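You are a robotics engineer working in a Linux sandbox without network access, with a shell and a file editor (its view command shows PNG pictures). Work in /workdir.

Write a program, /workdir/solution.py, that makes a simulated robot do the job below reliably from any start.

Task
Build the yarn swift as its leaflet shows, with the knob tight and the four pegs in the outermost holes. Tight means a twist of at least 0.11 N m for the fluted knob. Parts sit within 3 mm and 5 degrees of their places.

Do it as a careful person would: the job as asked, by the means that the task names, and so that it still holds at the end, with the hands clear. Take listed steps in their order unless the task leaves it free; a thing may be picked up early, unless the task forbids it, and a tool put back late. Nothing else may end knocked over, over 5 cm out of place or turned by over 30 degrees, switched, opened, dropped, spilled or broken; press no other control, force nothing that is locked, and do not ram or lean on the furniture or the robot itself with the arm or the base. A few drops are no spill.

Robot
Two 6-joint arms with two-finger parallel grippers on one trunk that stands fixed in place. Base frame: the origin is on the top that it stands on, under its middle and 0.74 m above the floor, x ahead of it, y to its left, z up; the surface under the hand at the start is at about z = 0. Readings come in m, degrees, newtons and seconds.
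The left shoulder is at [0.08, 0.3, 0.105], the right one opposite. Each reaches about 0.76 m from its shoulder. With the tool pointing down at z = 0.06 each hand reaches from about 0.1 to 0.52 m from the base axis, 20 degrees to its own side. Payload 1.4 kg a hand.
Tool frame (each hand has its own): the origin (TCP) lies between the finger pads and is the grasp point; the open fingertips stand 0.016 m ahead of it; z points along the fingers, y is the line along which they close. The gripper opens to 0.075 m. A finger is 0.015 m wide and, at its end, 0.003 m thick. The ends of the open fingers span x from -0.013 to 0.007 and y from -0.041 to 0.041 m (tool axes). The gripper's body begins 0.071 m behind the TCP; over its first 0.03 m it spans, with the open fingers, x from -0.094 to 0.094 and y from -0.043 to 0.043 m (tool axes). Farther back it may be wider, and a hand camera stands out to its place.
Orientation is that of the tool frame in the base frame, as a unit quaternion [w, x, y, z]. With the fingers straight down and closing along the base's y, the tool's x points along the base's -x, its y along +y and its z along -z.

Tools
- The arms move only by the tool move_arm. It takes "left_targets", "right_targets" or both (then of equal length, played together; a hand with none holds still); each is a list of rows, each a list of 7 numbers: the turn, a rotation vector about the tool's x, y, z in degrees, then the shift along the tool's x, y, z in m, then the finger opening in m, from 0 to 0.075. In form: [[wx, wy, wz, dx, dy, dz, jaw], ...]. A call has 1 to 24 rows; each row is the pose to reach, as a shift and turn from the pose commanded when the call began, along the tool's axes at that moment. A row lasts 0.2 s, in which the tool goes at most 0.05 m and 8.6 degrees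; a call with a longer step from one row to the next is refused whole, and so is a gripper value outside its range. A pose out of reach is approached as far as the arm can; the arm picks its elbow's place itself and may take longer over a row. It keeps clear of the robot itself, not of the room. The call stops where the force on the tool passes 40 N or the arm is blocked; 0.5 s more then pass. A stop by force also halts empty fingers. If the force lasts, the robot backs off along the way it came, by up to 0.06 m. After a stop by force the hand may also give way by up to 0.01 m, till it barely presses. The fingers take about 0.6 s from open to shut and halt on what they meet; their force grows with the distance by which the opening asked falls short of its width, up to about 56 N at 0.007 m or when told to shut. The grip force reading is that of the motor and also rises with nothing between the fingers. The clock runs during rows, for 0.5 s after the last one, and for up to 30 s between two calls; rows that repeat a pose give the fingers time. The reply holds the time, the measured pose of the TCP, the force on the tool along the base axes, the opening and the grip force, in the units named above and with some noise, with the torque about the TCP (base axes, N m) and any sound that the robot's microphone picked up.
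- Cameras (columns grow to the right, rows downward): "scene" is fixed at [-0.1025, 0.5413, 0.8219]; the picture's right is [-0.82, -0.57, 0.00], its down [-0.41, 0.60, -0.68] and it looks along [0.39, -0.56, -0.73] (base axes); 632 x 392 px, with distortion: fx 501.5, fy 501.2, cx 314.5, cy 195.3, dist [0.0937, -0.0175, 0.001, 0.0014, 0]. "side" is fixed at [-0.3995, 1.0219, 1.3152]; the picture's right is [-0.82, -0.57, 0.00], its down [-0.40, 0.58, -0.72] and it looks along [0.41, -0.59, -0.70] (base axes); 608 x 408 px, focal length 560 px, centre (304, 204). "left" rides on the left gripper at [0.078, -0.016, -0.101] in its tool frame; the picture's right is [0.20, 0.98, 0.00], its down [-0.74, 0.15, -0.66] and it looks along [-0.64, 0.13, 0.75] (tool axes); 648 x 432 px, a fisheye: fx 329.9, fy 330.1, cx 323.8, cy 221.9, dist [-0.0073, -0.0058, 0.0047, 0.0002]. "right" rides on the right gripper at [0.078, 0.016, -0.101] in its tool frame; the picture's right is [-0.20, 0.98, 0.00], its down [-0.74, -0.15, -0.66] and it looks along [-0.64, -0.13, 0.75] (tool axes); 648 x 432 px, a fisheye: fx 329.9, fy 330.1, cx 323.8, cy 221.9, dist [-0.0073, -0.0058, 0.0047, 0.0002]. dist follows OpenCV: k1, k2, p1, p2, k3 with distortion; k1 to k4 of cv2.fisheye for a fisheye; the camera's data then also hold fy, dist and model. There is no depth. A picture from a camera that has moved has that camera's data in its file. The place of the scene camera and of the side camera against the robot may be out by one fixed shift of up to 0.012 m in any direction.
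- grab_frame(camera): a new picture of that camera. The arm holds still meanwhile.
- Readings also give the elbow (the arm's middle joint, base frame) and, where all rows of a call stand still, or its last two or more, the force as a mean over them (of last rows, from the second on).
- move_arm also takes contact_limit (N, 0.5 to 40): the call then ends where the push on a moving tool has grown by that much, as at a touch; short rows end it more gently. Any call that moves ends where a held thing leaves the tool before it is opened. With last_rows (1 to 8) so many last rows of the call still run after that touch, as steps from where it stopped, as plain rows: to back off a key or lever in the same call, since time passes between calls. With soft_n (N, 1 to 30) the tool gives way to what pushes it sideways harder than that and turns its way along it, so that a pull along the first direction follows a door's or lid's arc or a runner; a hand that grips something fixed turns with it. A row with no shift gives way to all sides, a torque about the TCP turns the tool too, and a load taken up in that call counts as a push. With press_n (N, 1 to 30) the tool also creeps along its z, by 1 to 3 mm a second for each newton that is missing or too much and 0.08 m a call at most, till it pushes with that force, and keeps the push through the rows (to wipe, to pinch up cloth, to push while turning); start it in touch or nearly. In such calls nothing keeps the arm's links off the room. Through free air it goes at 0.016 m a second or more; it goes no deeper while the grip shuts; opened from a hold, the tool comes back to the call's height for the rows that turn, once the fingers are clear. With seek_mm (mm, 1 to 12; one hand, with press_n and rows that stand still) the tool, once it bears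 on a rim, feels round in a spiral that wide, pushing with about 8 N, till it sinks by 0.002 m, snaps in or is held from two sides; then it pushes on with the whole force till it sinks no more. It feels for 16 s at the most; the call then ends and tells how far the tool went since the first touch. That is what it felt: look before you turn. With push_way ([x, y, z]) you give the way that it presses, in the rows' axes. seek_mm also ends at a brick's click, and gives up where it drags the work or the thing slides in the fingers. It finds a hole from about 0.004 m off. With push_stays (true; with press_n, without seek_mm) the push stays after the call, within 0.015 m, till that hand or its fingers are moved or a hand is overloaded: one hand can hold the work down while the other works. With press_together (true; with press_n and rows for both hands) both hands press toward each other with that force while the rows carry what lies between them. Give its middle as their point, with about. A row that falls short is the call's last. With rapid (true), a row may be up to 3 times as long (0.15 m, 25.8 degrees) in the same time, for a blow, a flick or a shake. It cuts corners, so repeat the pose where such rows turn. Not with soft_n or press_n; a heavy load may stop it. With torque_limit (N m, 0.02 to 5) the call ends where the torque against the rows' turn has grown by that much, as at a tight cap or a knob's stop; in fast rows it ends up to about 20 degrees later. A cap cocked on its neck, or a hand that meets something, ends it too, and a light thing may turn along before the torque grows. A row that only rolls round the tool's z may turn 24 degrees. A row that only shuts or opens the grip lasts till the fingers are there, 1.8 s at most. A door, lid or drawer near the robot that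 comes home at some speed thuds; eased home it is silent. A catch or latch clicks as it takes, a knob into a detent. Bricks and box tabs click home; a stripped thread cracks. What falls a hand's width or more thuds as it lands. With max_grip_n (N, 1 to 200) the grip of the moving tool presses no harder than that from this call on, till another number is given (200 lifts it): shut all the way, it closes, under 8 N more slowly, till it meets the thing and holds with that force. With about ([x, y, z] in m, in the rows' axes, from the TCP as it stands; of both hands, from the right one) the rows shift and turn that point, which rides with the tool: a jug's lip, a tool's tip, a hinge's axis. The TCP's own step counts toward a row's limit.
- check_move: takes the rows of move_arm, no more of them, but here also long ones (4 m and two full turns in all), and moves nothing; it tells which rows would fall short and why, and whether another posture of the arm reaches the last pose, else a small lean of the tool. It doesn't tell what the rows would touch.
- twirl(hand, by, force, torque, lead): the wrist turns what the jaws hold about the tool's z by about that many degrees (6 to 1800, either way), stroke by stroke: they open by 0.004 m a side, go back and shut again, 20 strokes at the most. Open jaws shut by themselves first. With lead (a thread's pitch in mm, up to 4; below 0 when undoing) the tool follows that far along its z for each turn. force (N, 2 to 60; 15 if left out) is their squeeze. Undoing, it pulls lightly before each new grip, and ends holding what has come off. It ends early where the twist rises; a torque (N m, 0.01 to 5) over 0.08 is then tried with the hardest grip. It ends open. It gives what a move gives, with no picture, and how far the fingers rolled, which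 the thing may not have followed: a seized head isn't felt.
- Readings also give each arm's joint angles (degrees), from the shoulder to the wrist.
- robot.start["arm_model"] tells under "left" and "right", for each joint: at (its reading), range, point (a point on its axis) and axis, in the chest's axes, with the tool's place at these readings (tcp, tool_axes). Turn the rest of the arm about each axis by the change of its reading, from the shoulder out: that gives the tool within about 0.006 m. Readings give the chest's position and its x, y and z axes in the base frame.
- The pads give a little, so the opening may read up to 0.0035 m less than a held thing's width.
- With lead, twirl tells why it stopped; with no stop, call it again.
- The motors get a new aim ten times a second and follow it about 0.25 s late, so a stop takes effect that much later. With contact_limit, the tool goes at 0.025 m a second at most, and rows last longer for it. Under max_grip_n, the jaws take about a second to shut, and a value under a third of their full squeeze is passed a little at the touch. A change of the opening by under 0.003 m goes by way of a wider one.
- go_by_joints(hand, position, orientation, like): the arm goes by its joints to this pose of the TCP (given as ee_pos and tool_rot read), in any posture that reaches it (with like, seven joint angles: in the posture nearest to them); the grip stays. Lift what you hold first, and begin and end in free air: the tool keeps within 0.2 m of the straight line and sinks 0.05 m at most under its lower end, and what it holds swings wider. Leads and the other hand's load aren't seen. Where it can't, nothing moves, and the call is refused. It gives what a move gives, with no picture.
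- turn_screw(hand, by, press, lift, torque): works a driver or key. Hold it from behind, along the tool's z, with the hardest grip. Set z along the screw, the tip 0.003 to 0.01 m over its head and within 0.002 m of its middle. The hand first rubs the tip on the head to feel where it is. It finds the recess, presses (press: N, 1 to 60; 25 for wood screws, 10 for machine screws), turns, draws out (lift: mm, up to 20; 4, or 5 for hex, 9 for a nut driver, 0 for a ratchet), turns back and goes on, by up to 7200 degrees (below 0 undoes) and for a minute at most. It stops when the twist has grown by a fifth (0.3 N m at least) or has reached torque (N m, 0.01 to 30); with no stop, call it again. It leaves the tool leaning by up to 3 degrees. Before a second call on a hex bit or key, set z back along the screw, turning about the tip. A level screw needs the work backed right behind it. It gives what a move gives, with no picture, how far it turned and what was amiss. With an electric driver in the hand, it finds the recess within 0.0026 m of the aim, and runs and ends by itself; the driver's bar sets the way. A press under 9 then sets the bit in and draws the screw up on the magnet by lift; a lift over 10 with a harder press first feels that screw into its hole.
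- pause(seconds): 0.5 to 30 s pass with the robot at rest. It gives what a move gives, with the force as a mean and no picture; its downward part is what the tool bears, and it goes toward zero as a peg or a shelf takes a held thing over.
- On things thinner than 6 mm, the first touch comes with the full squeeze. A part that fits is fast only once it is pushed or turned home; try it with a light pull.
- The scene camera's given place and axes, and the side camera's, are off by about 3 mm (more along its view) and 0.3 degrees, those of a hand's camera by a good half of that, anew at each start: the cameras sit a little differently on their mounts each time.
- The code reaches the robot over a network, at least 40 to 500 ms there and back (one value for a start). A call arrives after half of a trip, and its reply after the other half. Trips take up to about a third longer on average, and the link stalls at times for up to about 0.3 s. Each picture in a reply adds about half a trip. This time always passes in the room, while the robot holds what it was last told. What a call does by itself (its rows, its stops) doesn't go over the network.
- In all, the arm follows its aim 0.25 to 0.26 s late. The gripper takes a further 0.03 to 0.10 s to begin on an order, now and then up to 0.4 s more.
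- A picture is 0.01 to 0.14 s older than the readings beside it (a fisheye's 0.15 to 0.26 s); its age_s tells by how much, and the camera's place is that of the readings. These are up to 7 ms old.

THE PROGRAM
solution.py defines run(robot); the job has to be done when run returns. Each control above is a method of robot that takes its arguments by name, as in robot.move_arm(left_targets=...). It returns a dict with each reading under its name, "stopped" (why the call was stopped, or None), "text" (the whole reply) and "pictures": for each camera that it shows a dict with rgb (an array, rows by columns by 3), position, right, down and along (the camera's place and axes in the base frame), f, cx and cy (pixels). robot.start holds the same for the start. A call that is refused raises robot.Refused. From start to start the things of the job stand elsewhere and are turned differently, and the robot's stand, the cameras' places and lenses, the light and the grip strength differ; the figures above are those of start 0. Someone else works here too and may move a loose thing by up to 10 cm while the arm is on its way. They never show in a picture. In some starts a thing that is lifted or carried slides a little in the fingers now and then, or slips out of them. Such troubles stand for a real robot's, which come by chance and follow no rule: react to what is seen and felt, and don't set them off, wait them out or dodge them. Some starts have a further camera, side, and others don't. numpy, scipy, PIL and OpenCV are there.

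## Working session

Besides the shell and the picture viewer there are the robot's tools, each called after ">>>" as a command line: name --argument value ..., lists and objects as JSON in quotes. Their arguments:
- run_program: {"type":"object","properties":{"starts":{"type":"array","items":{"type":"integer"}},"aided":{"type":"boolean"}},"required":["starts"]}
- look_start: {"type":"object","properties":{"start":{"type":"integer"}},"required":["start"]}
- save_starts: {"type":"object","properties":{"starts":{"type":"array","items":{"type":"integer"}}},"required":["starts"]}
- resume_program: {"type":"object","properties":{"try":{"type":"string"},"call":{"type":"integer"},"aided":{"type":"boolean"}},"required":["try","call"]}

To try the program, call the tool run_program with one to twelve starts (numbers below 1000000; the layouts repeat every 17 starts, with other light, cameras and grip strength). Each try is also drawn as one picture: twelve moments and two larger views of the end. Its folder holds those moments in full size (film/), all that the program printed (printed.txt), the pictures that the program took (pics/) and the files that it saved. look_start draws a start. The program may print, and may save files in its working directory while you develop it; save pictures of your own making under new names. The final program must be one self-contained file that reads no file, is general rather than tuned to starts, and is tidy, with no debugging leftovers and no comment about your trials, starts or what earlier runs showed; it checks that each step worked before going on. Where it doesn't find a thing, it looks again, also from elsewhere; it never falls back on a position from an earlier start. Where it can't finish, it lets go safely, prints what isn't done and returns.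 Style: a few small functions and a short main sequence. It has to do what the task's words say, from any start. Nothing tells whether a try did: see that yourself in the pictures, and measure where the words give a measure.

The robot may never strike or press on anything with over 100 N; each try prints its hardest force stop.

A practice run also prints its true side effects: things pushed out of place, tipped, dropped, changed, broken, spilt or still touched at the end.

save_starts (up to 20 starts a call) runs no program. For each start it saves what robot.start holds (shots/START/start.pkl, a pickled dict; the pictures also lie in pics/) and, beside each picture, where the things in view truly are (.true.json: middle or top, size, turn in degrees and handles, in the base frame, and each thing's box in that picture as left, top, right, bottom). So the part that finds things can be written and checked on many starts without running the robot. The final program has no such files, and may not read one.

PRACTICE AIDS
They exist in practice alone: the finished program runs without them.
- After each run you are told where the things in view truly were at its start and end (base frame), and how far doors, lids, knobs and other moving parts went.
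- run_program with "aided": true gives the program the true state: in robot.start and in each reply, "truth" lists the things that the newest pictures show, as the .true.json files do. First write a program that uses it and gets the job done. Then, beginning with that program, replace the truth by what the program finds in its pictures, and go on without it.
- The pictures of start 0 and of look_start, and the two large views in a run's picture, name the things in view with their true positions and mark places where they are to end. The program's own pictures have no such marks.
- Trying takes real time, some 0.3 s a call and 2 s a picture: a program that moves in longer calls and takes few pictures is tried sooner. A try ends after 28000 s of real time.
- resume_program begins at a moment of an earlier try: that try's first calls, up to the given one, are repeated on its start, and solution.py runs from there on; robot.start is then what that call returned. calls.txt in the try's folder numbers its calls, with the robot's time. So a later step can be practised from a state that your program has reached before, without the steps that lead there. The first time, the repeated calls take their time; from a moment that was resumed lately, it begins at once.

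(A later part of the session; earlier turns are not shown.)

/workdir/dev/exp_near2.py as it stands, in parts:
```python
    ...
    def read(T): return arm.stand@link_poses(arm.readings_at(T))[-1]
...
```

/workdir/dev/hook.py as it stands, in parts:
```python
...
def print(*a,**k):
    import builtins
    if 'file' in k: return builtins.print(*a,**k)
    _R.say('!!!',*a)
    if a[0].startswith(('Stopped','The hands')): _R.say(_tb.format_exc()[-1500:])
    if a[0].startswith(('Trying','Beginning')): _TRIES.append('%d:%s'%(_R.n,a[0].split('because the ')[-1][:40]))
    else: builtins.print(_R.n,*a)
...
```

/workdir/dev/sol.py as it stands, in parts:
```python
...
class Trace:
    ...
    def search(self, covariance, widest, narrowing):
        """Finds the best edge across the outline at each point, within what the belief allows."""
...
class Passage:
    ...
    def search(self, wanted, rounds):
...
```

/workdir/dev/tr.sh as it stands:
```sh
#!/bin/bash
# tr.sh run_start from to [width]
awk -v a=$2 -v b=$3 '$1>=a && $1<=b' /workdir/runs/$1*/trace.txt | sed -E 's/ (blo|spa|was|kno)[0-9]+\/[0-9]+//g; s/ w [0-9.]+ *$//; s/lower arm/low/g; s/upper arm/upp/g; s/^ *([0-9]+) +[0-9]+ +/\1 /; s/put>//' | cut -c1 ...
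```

```bash
cd /workdir/dev; ./tr.sh 040_start104 118 140 330 | sed -E 's/ (peg)[0-9]+\/[0-9]+//g'
```

```text
118 LOOK check_seat foo100/40 upp93/56 low77/74 low err [-0.4 -0.8 0.1] tilt 0.2/0 yaw 0.2 foot err [-0.2 -0.6 0.1] tilt 0.2/0
118 SITE 0.69/12 [0.0 0.0 -0.1]
118 === PICK upp right [375.4 -319.1 -0.2] posture [-3.82 0.35 0.02 -3.63 9.97 -0.17]
119 l pick>travel>park 24 tcp [158.5 474.7 199.1] lag [-0.1 0.2 -0.5 0.4 -0.6 0.3] miss [-1.6 1.2 -1.3]
120 r pick>travel 12 tcp [406.1 -323.3 68.3] lag [0.1 0.3 -0.2 -0.0 -0.2 0.0] miss [-1.1 -0.1 0.5]
121 LOOK pick foo53/26 upp97/97 low96/73 upp err [0.9 -0.2 -0.2] tilt 0.2/0 yaw -0.4
122 r pick>settle 4 tcp [408.5 -324.1 43.9] lag [0.1 0.1 0.2 -0.0 0.0 -0.1] miss [0.8 -0.7 1.2]
123 LOOK pick upp97/100 low97/40 upp err [0.6 -0.2 -0.2] tilt 0.2/0 yaw -0.4
124 r pick>settle 4 tcp [407.7 -323.4 19.8] lag [-0.0 0.3 0.1 -0.1 0.0 -0.1] miss [0.3 0.1 2.1]
125 r pick>settle 4 tcp [408.1 -323.6 19.7] lag [0.0 0.3 0.0 0.0 -0.0 0.1] miss [0.8 -0.3 2.0]
126 r pick>settle 4 tcp [407.5 -323.3 18.1] lag [-0.0 0.1 0.2 -0.2 0.1 0.0] miss [0.2 0.0 0.4]
127 r pick>set_jaw 3 tcp [407.2 -323.4 16.6] lag [0.0 0.0 -0.1 0.2 -0.0 -0.0] miss [-0.1 -0.1 -1.1]
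128 r pick>settle 6 tcp [405.9 -323.5 60.2] lag [0.0 -0.5 -0.8 0.8 0.1 -0.1] miss [-1.5 -0.0 -7.6]
129 r pick>settle 4 tcp [407.2 -323.4 63.7] lag [0.0 -0.4 -0.2 0.3 0.0 -0.1] miss [-0.1 -0.1 -4.1]
130 LOOK pick foo41/24 upp*90/84 low92/57  inhand [34.6 -0.1 10.5] upp err [0.1 -0.5 0.6] tilt 0.9/0 yaw 0.5
130 === PUT upp right [331.3 -95.7 48.1] posture [39.05 0.37 0.06 22.20 10.11 0.22]
131 r travel 22 tcp [377.0 -118.1 129.2] lag [9.0 3.3 -3.0 2.4 3.0 -9.5] miss [29.9 -51.9 6.0] w 0.0 stopped in row 17 (right hand): the held thing left the tool; the commanded pose is now the measured one
131 !!! Trying again, because the right arm was stopped (stopped in row 17 (right hand): the held thing left the tool; the commanded pose is now the measured one).
132 r recover>set_jaw 3 tcp [377.0 -118.0 129.2] lag [-0.1 -0.0 0.0 -0.0 0.1 0.2] miss [-0.1 0.2 -1.0]
133 r recover>rise 3 tcp [377.0 -118.2 131.1] lag [0.0 0.1 -0.2 0.2 -0.0 0.1] miss [-0.0 -0.1 -1.4]
134 r recover>search>travel 6 tcp [267.1 -187.2 168.8] lag [-0.1 -0.3 0.0 0.1 0.0 0.3] miss [0.8 0.5 -1.2]
135 LOOK recover>search foo87/40 low33/83 low err [0.8 0.7 -2.9] tilt 0.1/7 yaw -0.7
135 FIND upp False 1 [0.26 0.27 0.23 0.22 0.16 0.06 0.12 0.09 0.10 0.04 0.13 0.04] [354.0 -139.9 111.7]
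136 r recover>search>travel 13 tcp [354.6 -140.6 129.9] lag [0.2 0.1 -0.1 0.0 -0.2 0.1] miss [0.1 -0.9 -0.2]
137 LOOK recover>search foo85/40 low37/98 low err [0.1 1.0 -2.8] tilt 0.1/7 yaw -0.8
137 FIND upp False 2 [0.22 0.18 0.21 0.29 0.03 0.11 0.06 0.11 0.07 0.08 0.04 0.08 0.02] [354.0 -139.9 111.7]
138 r recover>search>travel 24 tcp [353.9 -140.6 127.2] lag [0.1 -0.3 -0.3 0.2 -0.1 0.4] miss [-0.1 -0.7 -2.9]
139 LOOK recover>search foo100/40 low79/40 low err [0.1 0.6 -2.8] tilt 0.0/7 yaw 0.2
139 FIND upp False 3 [0.32 0.25 0.30 0.21 0.05 0.14 0.03 0.03 0.10 0.07 0.10 0.05 0.08 0.05 0.06 0.04] [354.0 -139.9 111.7]
140 r recover>search>travel 18 tcp [310.1 -228.9 169.5] lag [-0.1 -0.3 0.1 0.2 0.1 0.1] miss [1.3 0.5 -0.7]
```

```bash
cd /workdir/dev; ./tr.sh 040_start114 86 100 330 | sed -E 's/ (peg)[0-9]+\/[0-9]+//g'; echo; ./tr.sh 040_start106 78 160 260 | sed -E 's/ (peg)[0-9]+\/[0-9]+//g' | grep -v settle
```

```text
86 LOOK pick low94/100 low err [0.9 0.3 -0.2] tilt 0.2/0 yaw 0.5
87 l pick>settle 5 tcp [436.0 289.8 20.2] lag [0.4 0.3 0.0 -0.2 -0.3 0.3] miss [-0.3 -2.0 2.3]
88 l pick>settle 4 tcp [435.8 289.9 20.0] lag [0.4 0.4 -0.0 -0.1 -0.3 0.2] miss [-0.4 -1.6 2.1]
89 l pick>settle 4 tcp [436.8 292.3 19.5] lag [0.1 0.5 -0.0 0.0 -0.0 -0.0] miss [0.6 0.6 1.6]
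90 l pick>settle 4 tcp [436.3 292.0 18.3] lag [0.1 0.3 0.1 -0.1 -0.2 0.0] miss [0.2 0.3 0.6]
91 l pick>set_jaw 3 tcp [435.7 292.1 17.4] lag [0.1 0.2 0.1 -0.2 -0.1 -0.0] miss [-0.4 0.4 -0.2]
92 l pick>settle 6 tcp [434.8 292.6 59.0] lag [0.0 -0.8 -0.3 0.2 -0.1 0.0] miss [-1.5 0.7 -8.4]
93 l pick>settle 4 tcp [434.9 292.4 59.2] lag [0.0 -0.7 -0.4 0.3 -0.1 0.0] miss [-1.2 0.8 -8.1] w 0.0 stopped in row 1 (left hand): the held thing left the tool; the commanded pose is now the measured one
93 !!! Trying again, because the left arm was stopped (stopped in row 1 (left hand): the held thing left the tool; the commanded pose is now the measured one).
94 l recover>set_jaw 3 tcp [434.9 292.4 59.4] lag [-0.0 0.1 -0.1 0.1 0.1 -0.0] miss [0.0 0.5 -1.6]
95 l recover>rise 4 tcp [434.9 292.7 72.3] lag [0.1 -0.2 -0.5 0.5 -0.1 0.0] miss [-0.1 0.2 -5.4]
96 l recover>search>travel 7 tcp [307.7 302.2 169.8] lag [-0.0 -0.7 0.7 -0.1 0.1 -0.2] miss [2.7 -0.2 -0.2]
97 LOOK recover>search foo100/40
97 FIND low True 1 [0.60 0.33 0.45 0.15 0.37 0.05 0.17 0.21 0.85 0.61 0.58 0.45 0.45 0.85] [408.4 301.6 0.1]
97 === PICK low left [408.4 301.6 0.1] posture [-1.43 0.38 0.02 -18.79 9.96 0.03]
98 l pick>travel 7 tcp [435.8 292.3 68.8] lag [-0.2 0.5 -0.5 -0.1 -0.1 0.3] miss [-2.8 1.4 0.9]
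99 LOOK pick low95/96 low err [2.8 -0.6 -0.0] tilt 0.1/0 yaw -0.2
100 l pick>settle 4 tcp [438.2 291.2 44.8] lag [-0.1 0.5 -0.3 0.1 -0.0 0.1] miss [-0.7 0.9 1.8]

84 LOOK align foo100/40 low*74/70 upp94/69  inhand [32.1 -0.1 14.6] off [-0.3 0.7 47.5] low err [1.4 -0.2 0.4] tilt 0.2/1 yaw 0.1 foot err [1.7 0.1 0.9] tilt 0.1/0
86 l slide_down 4 tcp [273.0 166.4 97.8] lag [0.1 -0.5 0.4 -0.6 1.1 0.1] miss [0.4 -1.3 0.8]
87 LOOK slide_down foo100/40 low*77/70 upp95/64  inhand [32.0 -0.1 14.6] off [0.4 -1.1 34.0] low err [1.0 0.1 0.9] tilt 0.2/1 yaw 0.1 foot err [1.6 0.2 0.9] tilt 0.1/0
88 l slide_down 4 tcp [272.8 166.6 92.6] lag [0.3 0.1 1.7 -2.2 0.9 0.2] miss [0.4 -1.1 8.8]
89 LOOK slide_down foo99/40 low*78/62 upp90/64  inhand [32.0 -0.1 14.5] off [0.4 -1.6 29.3] low err [1.7 -0.3 0.2] tilt 0.3/0 yaw -0.1 foot err [1.4 0.2 0.9] tilt 0.1/0
90 l slide_down 5 tcp [273.4 166.9 92.2] lag [0.3 0.6 2.2 -2.8 0.5 0.4] miss [1.2 -0.8 13.4]
91 LOOK slide_down foo98/40 low*81/70 upp92/64  inhand [31.9 -0.1 14.3] off [0.9 -1.3 29.5] low err [1.1 0.1 0.4] tilt 1.0/1 yaw 0.1 foot err [1.4 0.3 0.9] tilt 0.1/0
92 l slide_down 18 tcp [274.6 167.8 92.7] lag [-0.1 0.4 1.1 -1.2 0.7 0.1] miss [2.4 -0.2 7.7]
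93 l slide_down 5 tcp [274.3 168.3 92.2] lag [0.1 1.5 1.2 -1.7 0.3 0.4] miss [2.1 0.4 13.1]
94 LOOK slide_down foo98/40 low*85/70 upp90/70  inhand [31.9 -0.1 14.3] off [2.3 0.3 29.6] low err [1.5 -0.3 0.4] tilt 1.9/2 yaw -0.7 foot err [1.5 0.3 0.9] tilt 0.1/0
95 l slide_down 18 tcp [274.7 168.4 92.5] lag [-0.0 0.3 1.2 -1.5 0.4 0.1] miss [2.3 0.5 7.6]
96 l slide_down 5 tcp [274.5 168.7 92.2] lag [0.0 1.3 1.4 -1.9 0.3 0.2] miss [2.2 0.7 13.0]
97 LOOK slide_down foo98/40 low*86/70 upp88/69  inhand [31.8 -0.1 14.3] off [2.1 0.3 29.6] low err [1.3 -0.3 0.5] tilt 1.7/2 yaw 0.1 foot err [1.4 0.3 0.9] tilt 0.1/0
98 l slide_down 19 tcp [274.4 168.2 92.7] lag [-0.2 0.7 0.9 -1.2 0.8 -0.0] miss [2.1 0.2 7.8]
99 l slide_down 5 tcp [274.0 167.9 92.1] lag [0.3 1.4 1.4 -1.8 0.2 0.5] miss [1.8 -0.1 13.0]
100 LOOK slide_down foo97/40 low*85/70 upp88/69  inhand [31.8 -0.1 14.3] off [2.1 0.1 29.6] low err [1.1 -0.4 0.5] tilt 1.8/2 yaw -0.8 foot err [1.3 0.4 0.9] tilt 0.1/0
101 l slide_down 19 tcp [274.2 168.3 92.1] lag [0.4 1.0 0.4 -0.7 -0.1 0.3] miss [2.1 0.2 7.2]
102 l slide_down 5 tcp [274.3 168.2 91.9] lag [0.5 1.0 1.6 -2.0 -0.1 0.4] miss [2.2 0.1 12.8]
103 LOOK slide_down foo98/40 low*86/70 upp88/68  inhand [31.8 -0.1 14.2] off [2.4 -0.0 29.7] low err [1.3 0.3 0.6] tilt 1.8/2 yaw -0.0 foot err [1.2 0.3 0.9] tilt 0.1/0
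104 l slide_down 18 tcp [274.5 167.9 92.5] lag [0.1 0.4 1.0 -1.2 0.4 0.1] miss [2.4 -0.1 7.6]
105 l slide_down 5 tcp [274.4 168.2 92.1] lag [0.1 1.3 1.4 -1.9 0.3 0.1] miss [2.4 0.2 13.0]
106 LOOK slide_down foo97/40 low*86/70 upp86/69  inhand [31.8 -0.1 14.2] off [2.4 -0.1 29.8] low err [1.3 0.3 0.7] tilt 1.8/2 yaw -0.0 foot err [1.2 0.3 0.9] tilt 0.1/0
107 l slide_down 19 tcp [274.3 167.9 92.3] lag [0.3 0.7 0.7 -1.0 0.1 0.2] miss [2.1 -0.0 7.4]
108 l slide_down 5 tcp [274.0 168.0 91.9] lag [0.4 1.8 0.9 -1.4 -0.0 0.1] miss [1.9 0.1 12.8]
109 LOOK slide_down foo96/40 low*85/70 upp89/70  inhand [31.7 -0.1 14.1] off [2.4 -0.1 29.7] low err [1.1 0.2 0.6] tilt 2.3/2 yaw -0.2 foot err [1.1 0.2 0.9] tilt 0.1/0
110 l slide_down 19 tcp [274.2 168.3 92.3] lag [0.0 1.0 0.4 -0.9 0.4 -0.8] miss [2.2 0.4 7.4]
111 l slide_down 5 tcp [274.3 168.1 92.1] lag [0.1 1.2 1.6 -2.1 0.3 -0.3] miss [2.4 0.2 13.1]
112 LOOK slide_down foo97/40 low*83/70 upp87/64  inhand [31.7 -0.1 14.0] off [2.5 -0.1 29.8] low err [1.4 0.2 0.7] tilt 1.7/2 yaw -0.6 foot err [1.1 0.3 0.9] tilt 0.1/0
113 l slide_down 19 tcp [274.4 168.1 92.2] lag [-0.0 0.6 0.8 -1.1 0.6 -0.2] miss [2.2 0.1 7.5]
114 l slide_down 5 tcp [274.2 167.7 91.8] lag [0.5 0.9 1.7 -2.2 -0.1 0.4] miss [2.2 -0.2 12.9]
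115 LOOK slide_down foo95/40 low*85/70 upp92/64  inhand [31.7 -0.1 14.0] off [2.5 0.0 29.6] low err [1.3 0.2 0.5] tilt 1.7/2 yaw 0.1 foot err [1.2 -0.8 0.9] tilt 0.1/0
116 l slide_down 19 tcp [273.8 168.6 91.8] lag [0.4 0.7 0.6 -1.1 -0.1 -0.1] miss [1.7 0.7 7.2]
116 !!! Trying again, because the low does not go down.
117 l recover>rise 6 tcp [274.9 168.5 130.3] lag [-0.1 -0.6 -0.1 -0.3 1.0 -0.3] miss [0.8 -0.3 -1.7]
117 === PUT low left [298.2 186.2 48.9] posture [-31.91 0.25 0.06 -113.02 -0.13 0.07]
118 l travel 3 tcp [274.3 167.8 122.3] lag [-0.0 -0.6 0.5 -0.7 0.6 -0.3] miss [2.0 -0.1 1.3]
119 LOOK align foo100/40 low*74/70 upp95/72  inhand [31.7 -0.1 14.1] off [1.8 -0.3 59.5] low err [1.1 0.2 1.4] tilt 0.4/1 yaw -0.3 foot err [1.3 -0.5 0.9] tilt 0.1/0
123 LOOK align foo100/40 low*75/70 upp94/72  inhand [31.7 -0.1 14.0] off [0.8 0.3 48.2] low err [1.0 0.7 1.1] tilt 0.1/0 yaw -0.2 foot err [1.2 -0.6 0.9] tilt 0.1/0
125 l slide_down 4 tcp [271.5 168.6 96.2] lag [0.1 -0.2 -0.3 -0.4 0.7 -0.1] miss [-0.9 0.5 -0.8]
126 LOOK slide_down foo98/40 low*84/70 upp89/64  inhand [31.7 -0.1 14.0] off [-0.6 0.6 33.2] low err [0.5 0.1 1.1] tilt 0.1/0 yaw -0.1 foot err [1.2 -0.5 0.9] tilt 0.1/0
127 l slide_down 4 tcp [272.2 168.9 83.0] lag [-0.1 -0.1 -0.0 -0.6 0.7 -0.2] miss [-0.1 0.8 0.9]
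128 LOOK slide_down foo97/40 low*79/54 upp90/64  inhand [31.7 -0.1 13.9] off [-0.4 0.6 20.2] low err [0.7 0.3 1.1] tilt 0.2/0 yaw -0.2 foot err [1.1 -0.3 0.9] tilt 0.1/0
129 l slide_down 4 tcp [272.3 168.8 69.3] lag [-0.1 -0.2 -0.0 -0.5 0.9 -0.3] miss [0.0 0.3 0.3]
130 LOOK slide_down foo100/40 low*54/55 upp86/56 GUESS [-3 -0 6 -0 16 0] inhand [34.8 -0.0 3.1] off [2.7 2.0 17.3] low err [1.4 -0.1 10.7] tilt 17.5/0 yaw 0.0 foot err [1.1 -0.4 0.9] tilt 0.1/0
131 l slide_down 24 tcp [273.5 170.0 72.0] lag [0.7 -2.9 2.5 -2.9 -0.8 0.8] miss [1.4 1.5 0.1] w 33.6 left hand out of reach, approached as far as the arm can left hand out of reach, approached as far as the arm can: row 19 (row 19: joint 6 at its end (1 is at
132 l slide_down 5 tcp [273.9 169.8 70.4] lag [0.6 1.4 1.0 -1.4 -0.8 1.4] miss [2.5 1.4 10.9]
133 LOOK slide_down foo100/40 low*74/71 upp92/40 GUESS [2 -0 -10 0 -8 -0] inhand [32.7 0.1 10.9] off [-0.6 -0.4 2.8] low err [0.7 0.0 -0.4] tilt 7.9/8 yaw -0.2 foot err [1.2 0.5 0.9] tilt 0.1/0
134 l  3 tcp [273.7 170.1 70.2] lag [-0.1 -0.2 -0.2 -0.2 0.9 -0.1] miss [-0.1 0.1 -0.4]
135 l set_jaw 3 tcp [276.0 168.4 73.8] lag [-0.1 0.3 0.2 -0.1 1.0 0.2] miss [-0.7 -2.6 2.1]
136 l rise 7 tcp [275.5 166.5 133.1] lag [-0.6 0.2 0.1 -0.1 1.4 -0.5] miss [-0.6 -1.8 1.3]
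137 LOOK check_seat foo100/40 low81/83 upp85/76 low err [1.6 1.4 0.9] tilt 0.1/0 yaw -0.4 foot err [1.5 1.3 0.9] tilt 0.1/0
137 SITE 0.36/1 [0.0 0.0 -0.9]
137 === PICK upp left [279.6 -103.3 -0.2] posture [-57.90 0.47 0.02 61.96 20.00 -0.39]
138 l pick>travel 24 tcp [313.9 -105.1 77.2] lag [-0.3 -0.2 2.5 -1.2 1.1 0.1] miss [1.8 -4.1 9.8]
139 LOOK pick foo69/40 low98/40 upp100/97 upp err [1.2 0.3 -0.1] tilt 0.4/0 yaw -0.2
143 LOOK pick foo61/40 low100/40 upp95/91 upp err [1.1 0.9 -0.1] tilt 0.4/0 yaw -0.2
150 l pick>set_jaw 3 tcp [312.7 -99.9 16.5] lag [-0.2 0.2 1.9 -0.9 1.3 0.4] miss [-0.3 0.1 -1.4]
151 !!! Trying again, because the left arm was stopped (stopped in row 6 (left hand): the held thing left the tool; the commanded pose is now the measured one).
152 l recover>set_jaw 3 tcp [312.1 -98.9 61.3] lag [0.0 0.0 0.0 -0.0 -0.0 0.0] miss [-0.2 4.5 -11.3]
153 l recover>rise 5 tcp [312.0 -94.7 66.4] lag [0.0 0.0 -0.1 0.0 0.1 0.1] miss [-0.2 4.2 -11.4]
154 l recover>search>travel>park 24 tcp [176.7 501.8 200.7] lag [-0.0 -0.7 0.6 0.1 0.0 0.0] miss [1.7 2.8 0.3]
155 r recover>search>travel 12 tcp [207.4 -167.9 169.4] lag [0.1 -0.1 -0.1 0.2 0.0 0.1] miss [1.0 0.1 -0.6]
156 LOOK recover>search foo81/40 low96/65
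156 FIND upp True 1 [0.73 0.64 0.54 0.91] [277.6 -99.3 0.1]
156 === PICK upp left [277.6 -99.3 0.1] posture [-57.88 0.47 0.02 61.15 20.00 0.01]
157 r pick>travel>park 12 tcp [219.7 -358.6 199.9] lag [-0.0 0.1 0.1 -0.1 0.1 0.2] miss [-0.6 -0.2 0.3]
158 l pick>travel 24 tcp [310.0 -95.8 70.1] lag [-0.2 0.6 -0.5 0.2 0.2 -0.4] miss [0.5 1.7 2.0]
159 LOOK pick foo59/40 low96/40 upp97/97 upp err [1.1 0.1 0.1] tilt 0.0/0 yaw 0.1
```

```bash
cd /workdir/runs; python - <<'E'
import glob,re,collections
n=0
for d in sorted(glob.glob('0[12][0-9]_*')+glob.glob('030_*')+glob.glob('036_*')+glob.glob('040_*')):
    try: L=open(d+'/trace.txt').read().splitlines()
    except: continue
    n+=1; cur=''; G=[]
    for l in L:
        if '===' in l: cur=l.split('===')[1][:22]
        if 'left the tool' in l and '!!!' not in l: print(d,cur,'|',l[:60],re.search(r'row \d+',l).group(0))
        if 'GUESS' in l and '*' in l: G.append(cur.split()[1]+l.split()[0]+re.search(r'GUESS (\[.*?\])',l).group(1))
    if G: print('   ',d,'slides',G[:6])
print(n)
E
```

```text
020_start36  PICK lower arm left [ | 223   623 l pick>settle 6 tcp [294.2 334.9 66.8] lag [0.1 -0 row 6
020_start48  PICK lower arm right  |  61   128 r pick>settle 3 tcp [321.3 137.3 62.3] lag [0.1 -1 row 1
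023_start56  PUT upper arm right [ | 260   546 r travel 23 tcp [398.8 -314.0 130.4] lag [48.6 1.5 row 8
023_start56  PUT upper arm right [ | 288   588 r travel 23 tcp [399.7 -320.7 136.5] lag [45.4 7.7 row 8
027_start63  PICK lower arm left [ | 101   222 l pick>settle 6 tcp [433.0 293.3 65.1] lag [0.0 -0 row 6
    028_start68 slides ['spacer58[-0 -0 -6 0 -0 -0]', 'washer152[2 2 -6 6 -6 0]']
    028_start70 slides ['upper148[-0 0 4 0 -0 -0]', 'upper150[-1 -0 -1 -0 4 0]']
    028_start75 slides ['spacer58[1 1 -6 3 -3 -0]']
    028_start77 slides ['spacer57[-0 0 -6 -0 0 -0]', 'lower107[-1 -0 6 0 4 0]', 'lower109[0 -0 -3 -0 0 -0]']
    028_start82 slides ['spacer58[1 -0 -6 -1 -4 -0]', 'lower76[-0 -0 4 0 -0 -0]']
    028_start83 slides ['spacer57[0 0 -3 -0 0 0]']
    030_start60 slides ['spacer55[-0 0 -6 0 0 -0]', 'upper140[1 -0 2 -0 -4 0]']
    030_start75 slides ['spacer58[3 3 -5 11 -12 -0]', 'spacer60[2 2 -6 6 -6 -0]']
    030_start79 slides ['spacer59[-0 -0 -6 -0 0 0]']
    036_start101 slides ['upper166[-0 -0 -3 0 0 -0]']
    036_start85 slides ['spacer55[1 1 -10 2 -3 -0]', 'lower108[-1 -0 6 0 4 0]', 'lower110[-0 0 -3 -0 0 0]']
    036_start86 slides ['upper192[2 0 -1 0 -8 0]', 'washer207[0 1 4 4 0 -0]']
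    036_start87 slides ['spacer59[3 2 -3 6 -10 -0]', 'lower96[0 -0 -3 0 -0 -0]']
036_start88  PICK foot left [278.9 |  77   174 l pick>settle 4 tcp [279.9 24.1 130.8] lag [0.1 1. row 1
    036_start88 slides ['spacer60[-1 -1 -6 -3 2 0]', 'lower144[-1 0 -1 -0 4 -0]', 'lower146[1 0 -8 0 -4 -0]', 'washer204[2 3 1 11 -6 -0]']
    036_start91 slides ['washer177[-2 -1 -3 -4 7 -0]', 'washer179[-1 -1 0 -2 3 -0]']
    036_start93 slides ['spacer53[0 0 -6 0 0 0]', 'upper121[-0 0 -3 -0 0 -0]']
    036_start97 slides ['spacer50[1 -0 -6 -1 -4 -0]', 'lower108[0 -0 -6 0 -0 -0]']
    036_start98 slides ['spacer59[0 -0 -6 -0 0 0]', 'lower127[-0 -0 -3 -0 -0 -0]', 'upper160[-1 -0 6 -0 4 -0]']
    036_start99 slides ['spacer56[1 -0 -3 -0 -4 -0]']
040_start104  PUT upper arm right [ | 131   277 r travel 22 tcp [377.0 -118.1 129.2] lag [9.0 3.3  row 17
040_start104  PUT upper arm right [ | <run_path>.Trouble: the right arm was stopped (stopped in ro row 17
    040_start104 slides ['spacer63[1 1 -6 2 -4 -0]']
    040_start105 slides ['spacer56[1 -1 -3 -3 -2 0]']
040_start106  PICK upper arm left [ | 151   302 l pick>settle 6 tcp [312.3 -98.8 61.2] lag [-0.2 0 row 6
    040_start106 slides ['lower130[-3 -0 6 -0 16 0]', 'lower133[2 -0 -10 0 -8 -0]']
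    040_start107 slides ['lower117[-1 -0 6 -0 4 0]', 'lower120[-0 0 -6 -0 0 0]', 'washer191[-1 1 0 3 3 -0]']
    040_start109 slides ['spacer64[0 -0 -6 0 0 0]']
    040_start110 slides ['spacer59[-0 -0 -6 -0 0 0]', 'lower78[0 0 -3 -0 -0 -0]', 'lower90[0 0 -3 -0 -0 0]']
    040_start111 slides ['spacer62[-0 0 -6 -0 -0 -0]', 'upper156[-1 -0 6 -0 4 0]', 'upper159[1 0 -5 0 -4 -0]']
    040_start112 slides ['spacer58[3 2 -3 6 -10 -0]', 'lower110[-1 0 6 -0 4 0]', 'lower113[-0 0 -3 -0 -0 0]']
    040_start113 slides ['spacer55[2 -1 -6 -4 -7 -0]', 'lower109[1 0 -2 0 -4 -0]', 'washer170[-2 -2 4 -6 6 0]']
040_start114  PICK lower arm left [ |  93   214 l pick>settle 4 tcp [434.9 292.4 59.2] lag [0.0 -0 row 1
    040_start114 slides ['spacer40[0 0 -3 -0 0 -0]', 'spacer52[3 0 -6 1 -12 -0]']
    040_start117 slides ['spacer56[-0 0 -6 0 0 -0]']
    040_start118 slides ['spacer78[1 -0 -6 -0 -4 -0]', 'lower124[0 -0 -3 -0 0 0]', 'upper159[-0 -0 4 0 -0 -0]', 'washer185[-3 -0 1 -0 12 -0]', 'knob198[-1 -1 -3 -3 2 -0]']
65
```

View /workdir/runs/040_start104/film.png

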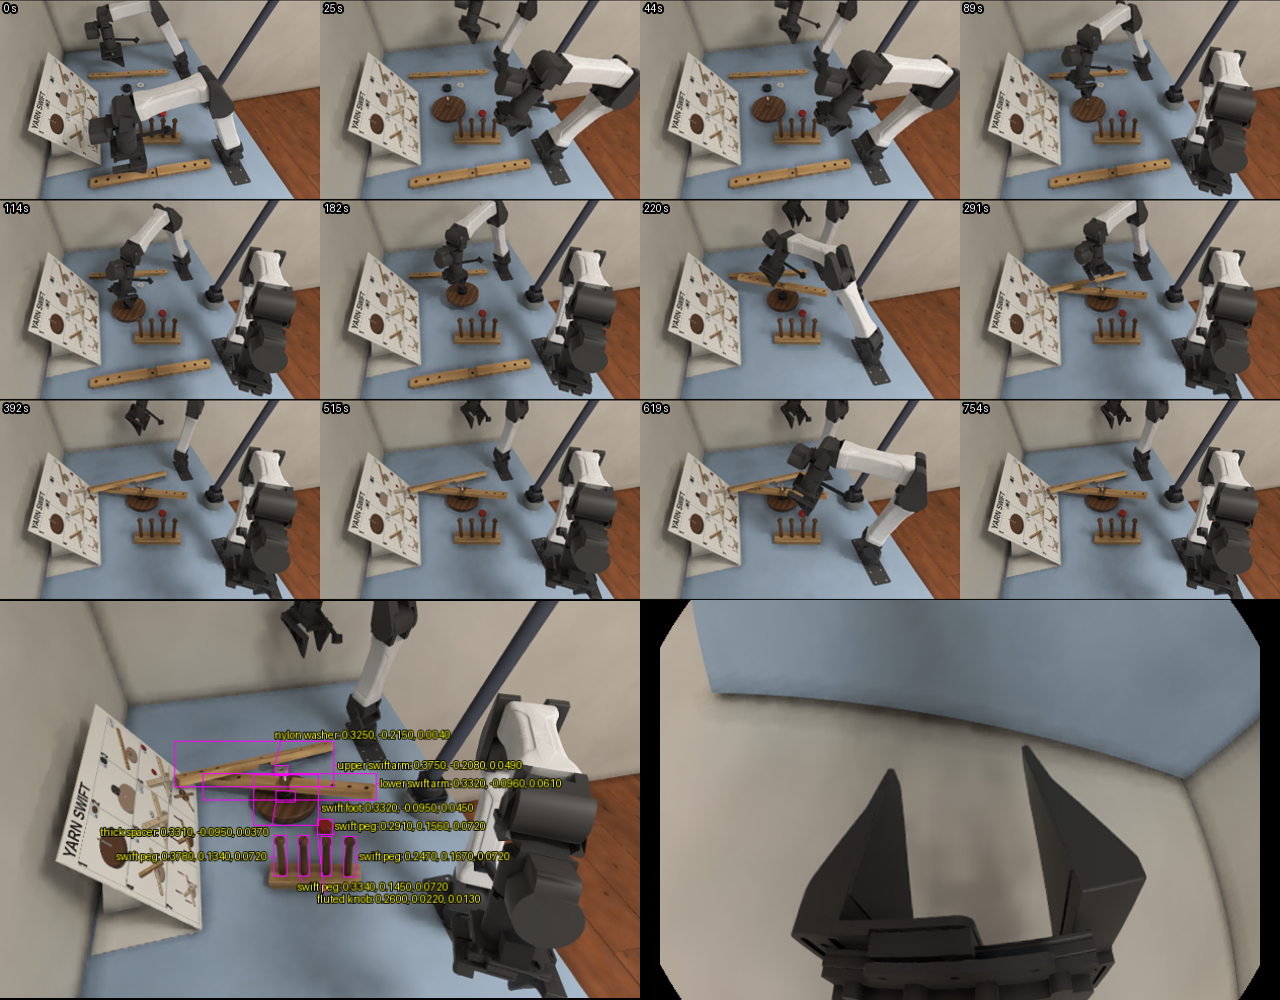

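```bash
cd /workdir/dev; ./tr.sh 040_start117 340 500 250 | sed -E 's/ (peg|foo)[0-9]+\/[0-9]+//g' | grep -E 'LOOK (plug_in |pick)|===|!!!' | cut -c1-200; echo; awk '$1>=155 && $1<=212' ../runs/040_start107/trace.txt | grep -E 'LOOK|===|!!!|FIND' | sed -E 's/ (peg|blo|kno|spa)[0-9]+\/[0-9]+//g; s/^ *([0-9]+) +[0-9]+ +/\1 /' | cut -c1-220
```

```text
356 LOOK plug_in upp99/64 low99/83 peg*83/60  inhand [54.7 -1.6 101.4] off [-0.2 0.5 16.0] peg err [-5.1 4.6 1.3] tilt 0.2/2 low err [-6.2 2.7 -0.6] tilt 2.5/2 yaw -0.2
375 LOOK plug_in upp100/64 low99/82 peg*94/60  inhand [55.5 -1.5 101.0] off [-0.7 1.8 16.2] peg err [-4.8 5.6 1.3] tilt 0.1/3 low err [-5.7 2.7 -0.6] tilt 3.1/3 yaw 0.5
390 LOOK plug_in upp100/64 low99/81 peg*92/60  inhand [55.9 -1.8 100.7] off [-0.2 1.5 16.2] peg err [-4.4 5.5 1.2] tilt 0.3/3 low err [-6.0 2.7 -0.6] tilt 3.0/3 yaw 0.4
405 LOOK plug_in upp99/64 low99/82 peg*86/61  inhand [57.3 -1.7 99.9] off [-0.8 1.3 16.2] peg err [-3.6 6.2 0.7] tilt 0.5/3 low err [-5.3 3.0 -0.6] tilt 2.9/3 yaw 0.0
406 !!! Trying again, because the peg does not find its hole.
407 === PUT peg left [-17.8 152.4 53.0] posture [-117.70 0.17 0.17 25.78 29.31 1.06]
425 LOOK plug_in upp99/62 low100/79 peg*83/62  inhand [58.5 -1.9 98.9] off [-0.9 1.8 16.8] peg err [-5.9 8.2 0.5] tilt 0.0/4 low err [-5.7 3.0 -0.6] tilt 3.5/3 yaw 0.5
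440 LOOK plug_in upp99/62 low99/79 peg*81/62  inhand [59.5 -2.3 98.1] off [-1.0 1.9 17.1] peg err [-6.0 9.1 1.0] tilt 0.5/5 low err [-5.2 3.6 -0.6] tilt 3.5/3 yaw 0.1
458 LOOK plug_in upp99/63 low99/75 peg*92/60  inhand [49.2 -0.4 103.0] off [-1.4 3.2 18.0] peg err [-6.1 4.5 2.0] tilt 0.2/1 low err [-5.5 2.6 -0.6] tilt 3.5/3 yaw 0.1
471 LOOK plug_in upp100/63 low99/82 peg*91/59  inhand [49.8 -0.5 102.0] off [-1.1 -1.1 17.9] peg err [-6.0 4.8 2.6] tilt 0.4/1 low err [-5.7 2.8 -0.6] tilt 3.4/3 yaw 0.1
472 !!! Trying again, because the peg does not find its hole.
473 === PUT peg left [-18.2 148.3 53.0] posture [-116.91 0.17 0.17 12.19 23.75 0.16]
487 LOOK plug_in upp100/64 low99/83 peg*87/60  inhand [49.6 -0.4 102.2] off [-0.8 0.2 18.0] peg err [-4.4 4.6 2.9] tilt 0.4/1 low err [-5.4 3.3 -0.6] tilt 3.4/3 yaw 0.6

157 LOOK check_seat foo98/40 low99/113 upp89/85 was75/37 upper arm err [2.0 -2.0 0.1] tilt 0.1/0 yaw -0.6 lower arm err [2.1 -2.0 0.2] tilt 0.0/0 yaw -0.4
157 === PICK washer right [485.3 -125.8 0.1] posture [22.27 0.46 0.02 68.79 30.01 -0.06]
159 LOOK pick foo22/40 low96/40 upp90/40 was0/52 washer err [3.3 -70.8 0.1] tilt 0.1/0
159 FIND washer True 1 [0.64 0.39 0.34 0.34 0.19 0.23 0.14 0.35 0.00] [484.0 -58.9 0.0]
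159 !!! Trying again, because the washer is not where it was.
161 !!! Beginning the step anew, because no hand can bring the washer to its place.
161 === DRAG foot [274.4 -64.0 0.3] by [30.3 -29.7 -0.3 -0.1 0.0 -15.0]
163 LOOK drag>drag foo100/40 low99/71 upp95/133 foot err [2.4 -1.2 0.3] tilt 0.1/0
165 LOOK drag>drag foo100/40 low97/71 upp94/133 foot err [2.0 -1.2 0.3] tilt 0.1/0
172 LOOK drag>drag foo100/40 low99/71 upp92/134 foot err [1.2 -1.4 0.0] tilt 0.0/0
172 === PICK washer right [483.8 -59.0 0.0] posture [29.62 0.49 0.02 106.56 -20.01 -0.01]
175 LOOK pick foo91/36 low86/119 upp98/47 was98/58 washer err [2.6 -1.4 -0.0] tilt 0.0/0
177 LOOK pick foo100/19 low86/131 upp85/48 was99/60 washer err [2.6 -1.6 0.0] tilt 0.0/0
183 LOOK pick foo90/40 low90/120 upp92/47 was*79/63  inhand [-5.7 -0.3 15.5] washer err [2.6 -1.6 0.4] tilt 0.1/1
183 === PUT washer right [298.6 -82.2 68.2] posture [42.37 0.32 0.08 109.37 -19.95 0.84]
185 LOOK align foo99/40 low99/40 upp94/127 was*76/63  inhand [-5.5 -0.2 15.0] off [-0.3 -0.8 36.3] washer err [2.0 -0.6 0.4] tilt 0.8/1 foot err [1.3 -0.9 0.2] tilt 0.2/0
188 LOOK align foo99/40 low100/40 upp93/127 was*83/64  inhand [-5.2 -0.1 14.8] off [-0.1 -0.5 28.1] washer err [1.9 0.0 0.2] tilt 0.8/1 foot err [0.9 -0.5 0.1] tilt 0.2/0
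191 LOOK slide_down foo99/40 low99/40 upp94/116 was*87/53 GUESS [-1 1 0 3 3 -0] inhand [-5.3 0.3 14.3] off [-1.2 -0.4 13.9] washer err [1.2 -0.8 1.0] tilt 6.5/1 foot err [0.9 -0.4 0.1] tilt 0.2/0
193 LOOK slide_down foo100/40 low88/40 upp99/119 was*96/51  inhand [-5.0 0.3 14.1] off [0.4 -0.4 3.0] washer err [1.2 -1.1 1.1] tilt 0.2/6 foot err [0.8 -0.7 0.1] tilt 0.2/0
197 LOOK check_seat foo100/40 low99/47 upp98/121 was87/49 washer err [1.8 -1.4 3.2] tilt 1.4/0 foot err [1.4 -1.3 0.1] tilt 0.2/0
197 !!! Trying again, because the washer does not sit in its place.
199 === PICK washer right [298.7 -82.3 71.2] posture [42.28 0.32 0.09 -12.70 9.97 1.47]
201 LOOK pick foo100/40 low98/40 upp99/98 was97/47 washer err [1.8 -1.2 0.1] tilt 1.0/0
203 LOOK pick foo100/40 low97/40 upp98/61 was100/47 washer err [1.7 -0.7 0.0] tilt 0.7/0
208 LOOK pick foo100/40 low98/40 upp91/114 was*94/55  inhand [3.3 -0.2 17.7] washer err [2.0 -1.1 0.4] tilt 0.5/0
208 === PUT washer right [298.8 -82.0 68.0] posture [42.40 0.32 0.09 -15.08 10.33 0.50]
210 LOOK align foo98/40 low99/40 upp90/116 was*90/55  inhand [3.5 -0.2 17.5] off [-1.1 -0.2 37.6] washer err [1.9 -1.1 0.5] tilt 0.7/0 foot err [2.1 -1.1 -0.0] tilt 0.3/0
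```

```bash
cd /workdir/dev; export OMP_NUM_THREADS=1 OPENBLAS_NUM_THREADS=1; cat t_show.py; (python replay.py /workdir/runs/040_start106 versions/v09.py 134 2>&1 | tail -2) & python replay.py /workdir/runs/040_start104 versions/v09.py 140 2>&1 | tail -2; wait; python t_show.py 040_start106 "[128,130]" 2 "(150,60,500,330)"
```

```text
from replay import *
m=module('sol.py'); run=glob.glob('/workdir/runs/'+sys.argv[1]+'*')[0]; ims=[]; k=float(sys.argv[3]) if len(sys.argv)>3 else 1
for n in eval(sys.argv[2]):
    W,v,rgb,truth=state(run,n,m); T=m.digest(W.belief,v,W.known(),W.known()); im=draw(v,rgb,T,k)
    if len(sys.argv)>4: x0,y0,x1,y1=[int(k*a) for a in eval(sys.argv[4])]; im=im[y0:y1,x0:x1].copy()
    cv2.putText(im,str(n),(5,20),0,0.7,(255,0,255),2); ims.append(im)
save('/tmp/s.png',grid(ims,2))
Trying again, because the lower arm does not go down.
45
Trying again, because the right arm was stopped (stopped in row 17 (right hand): the held thing left the tool; the commanded pose is now the measured one).
43
```

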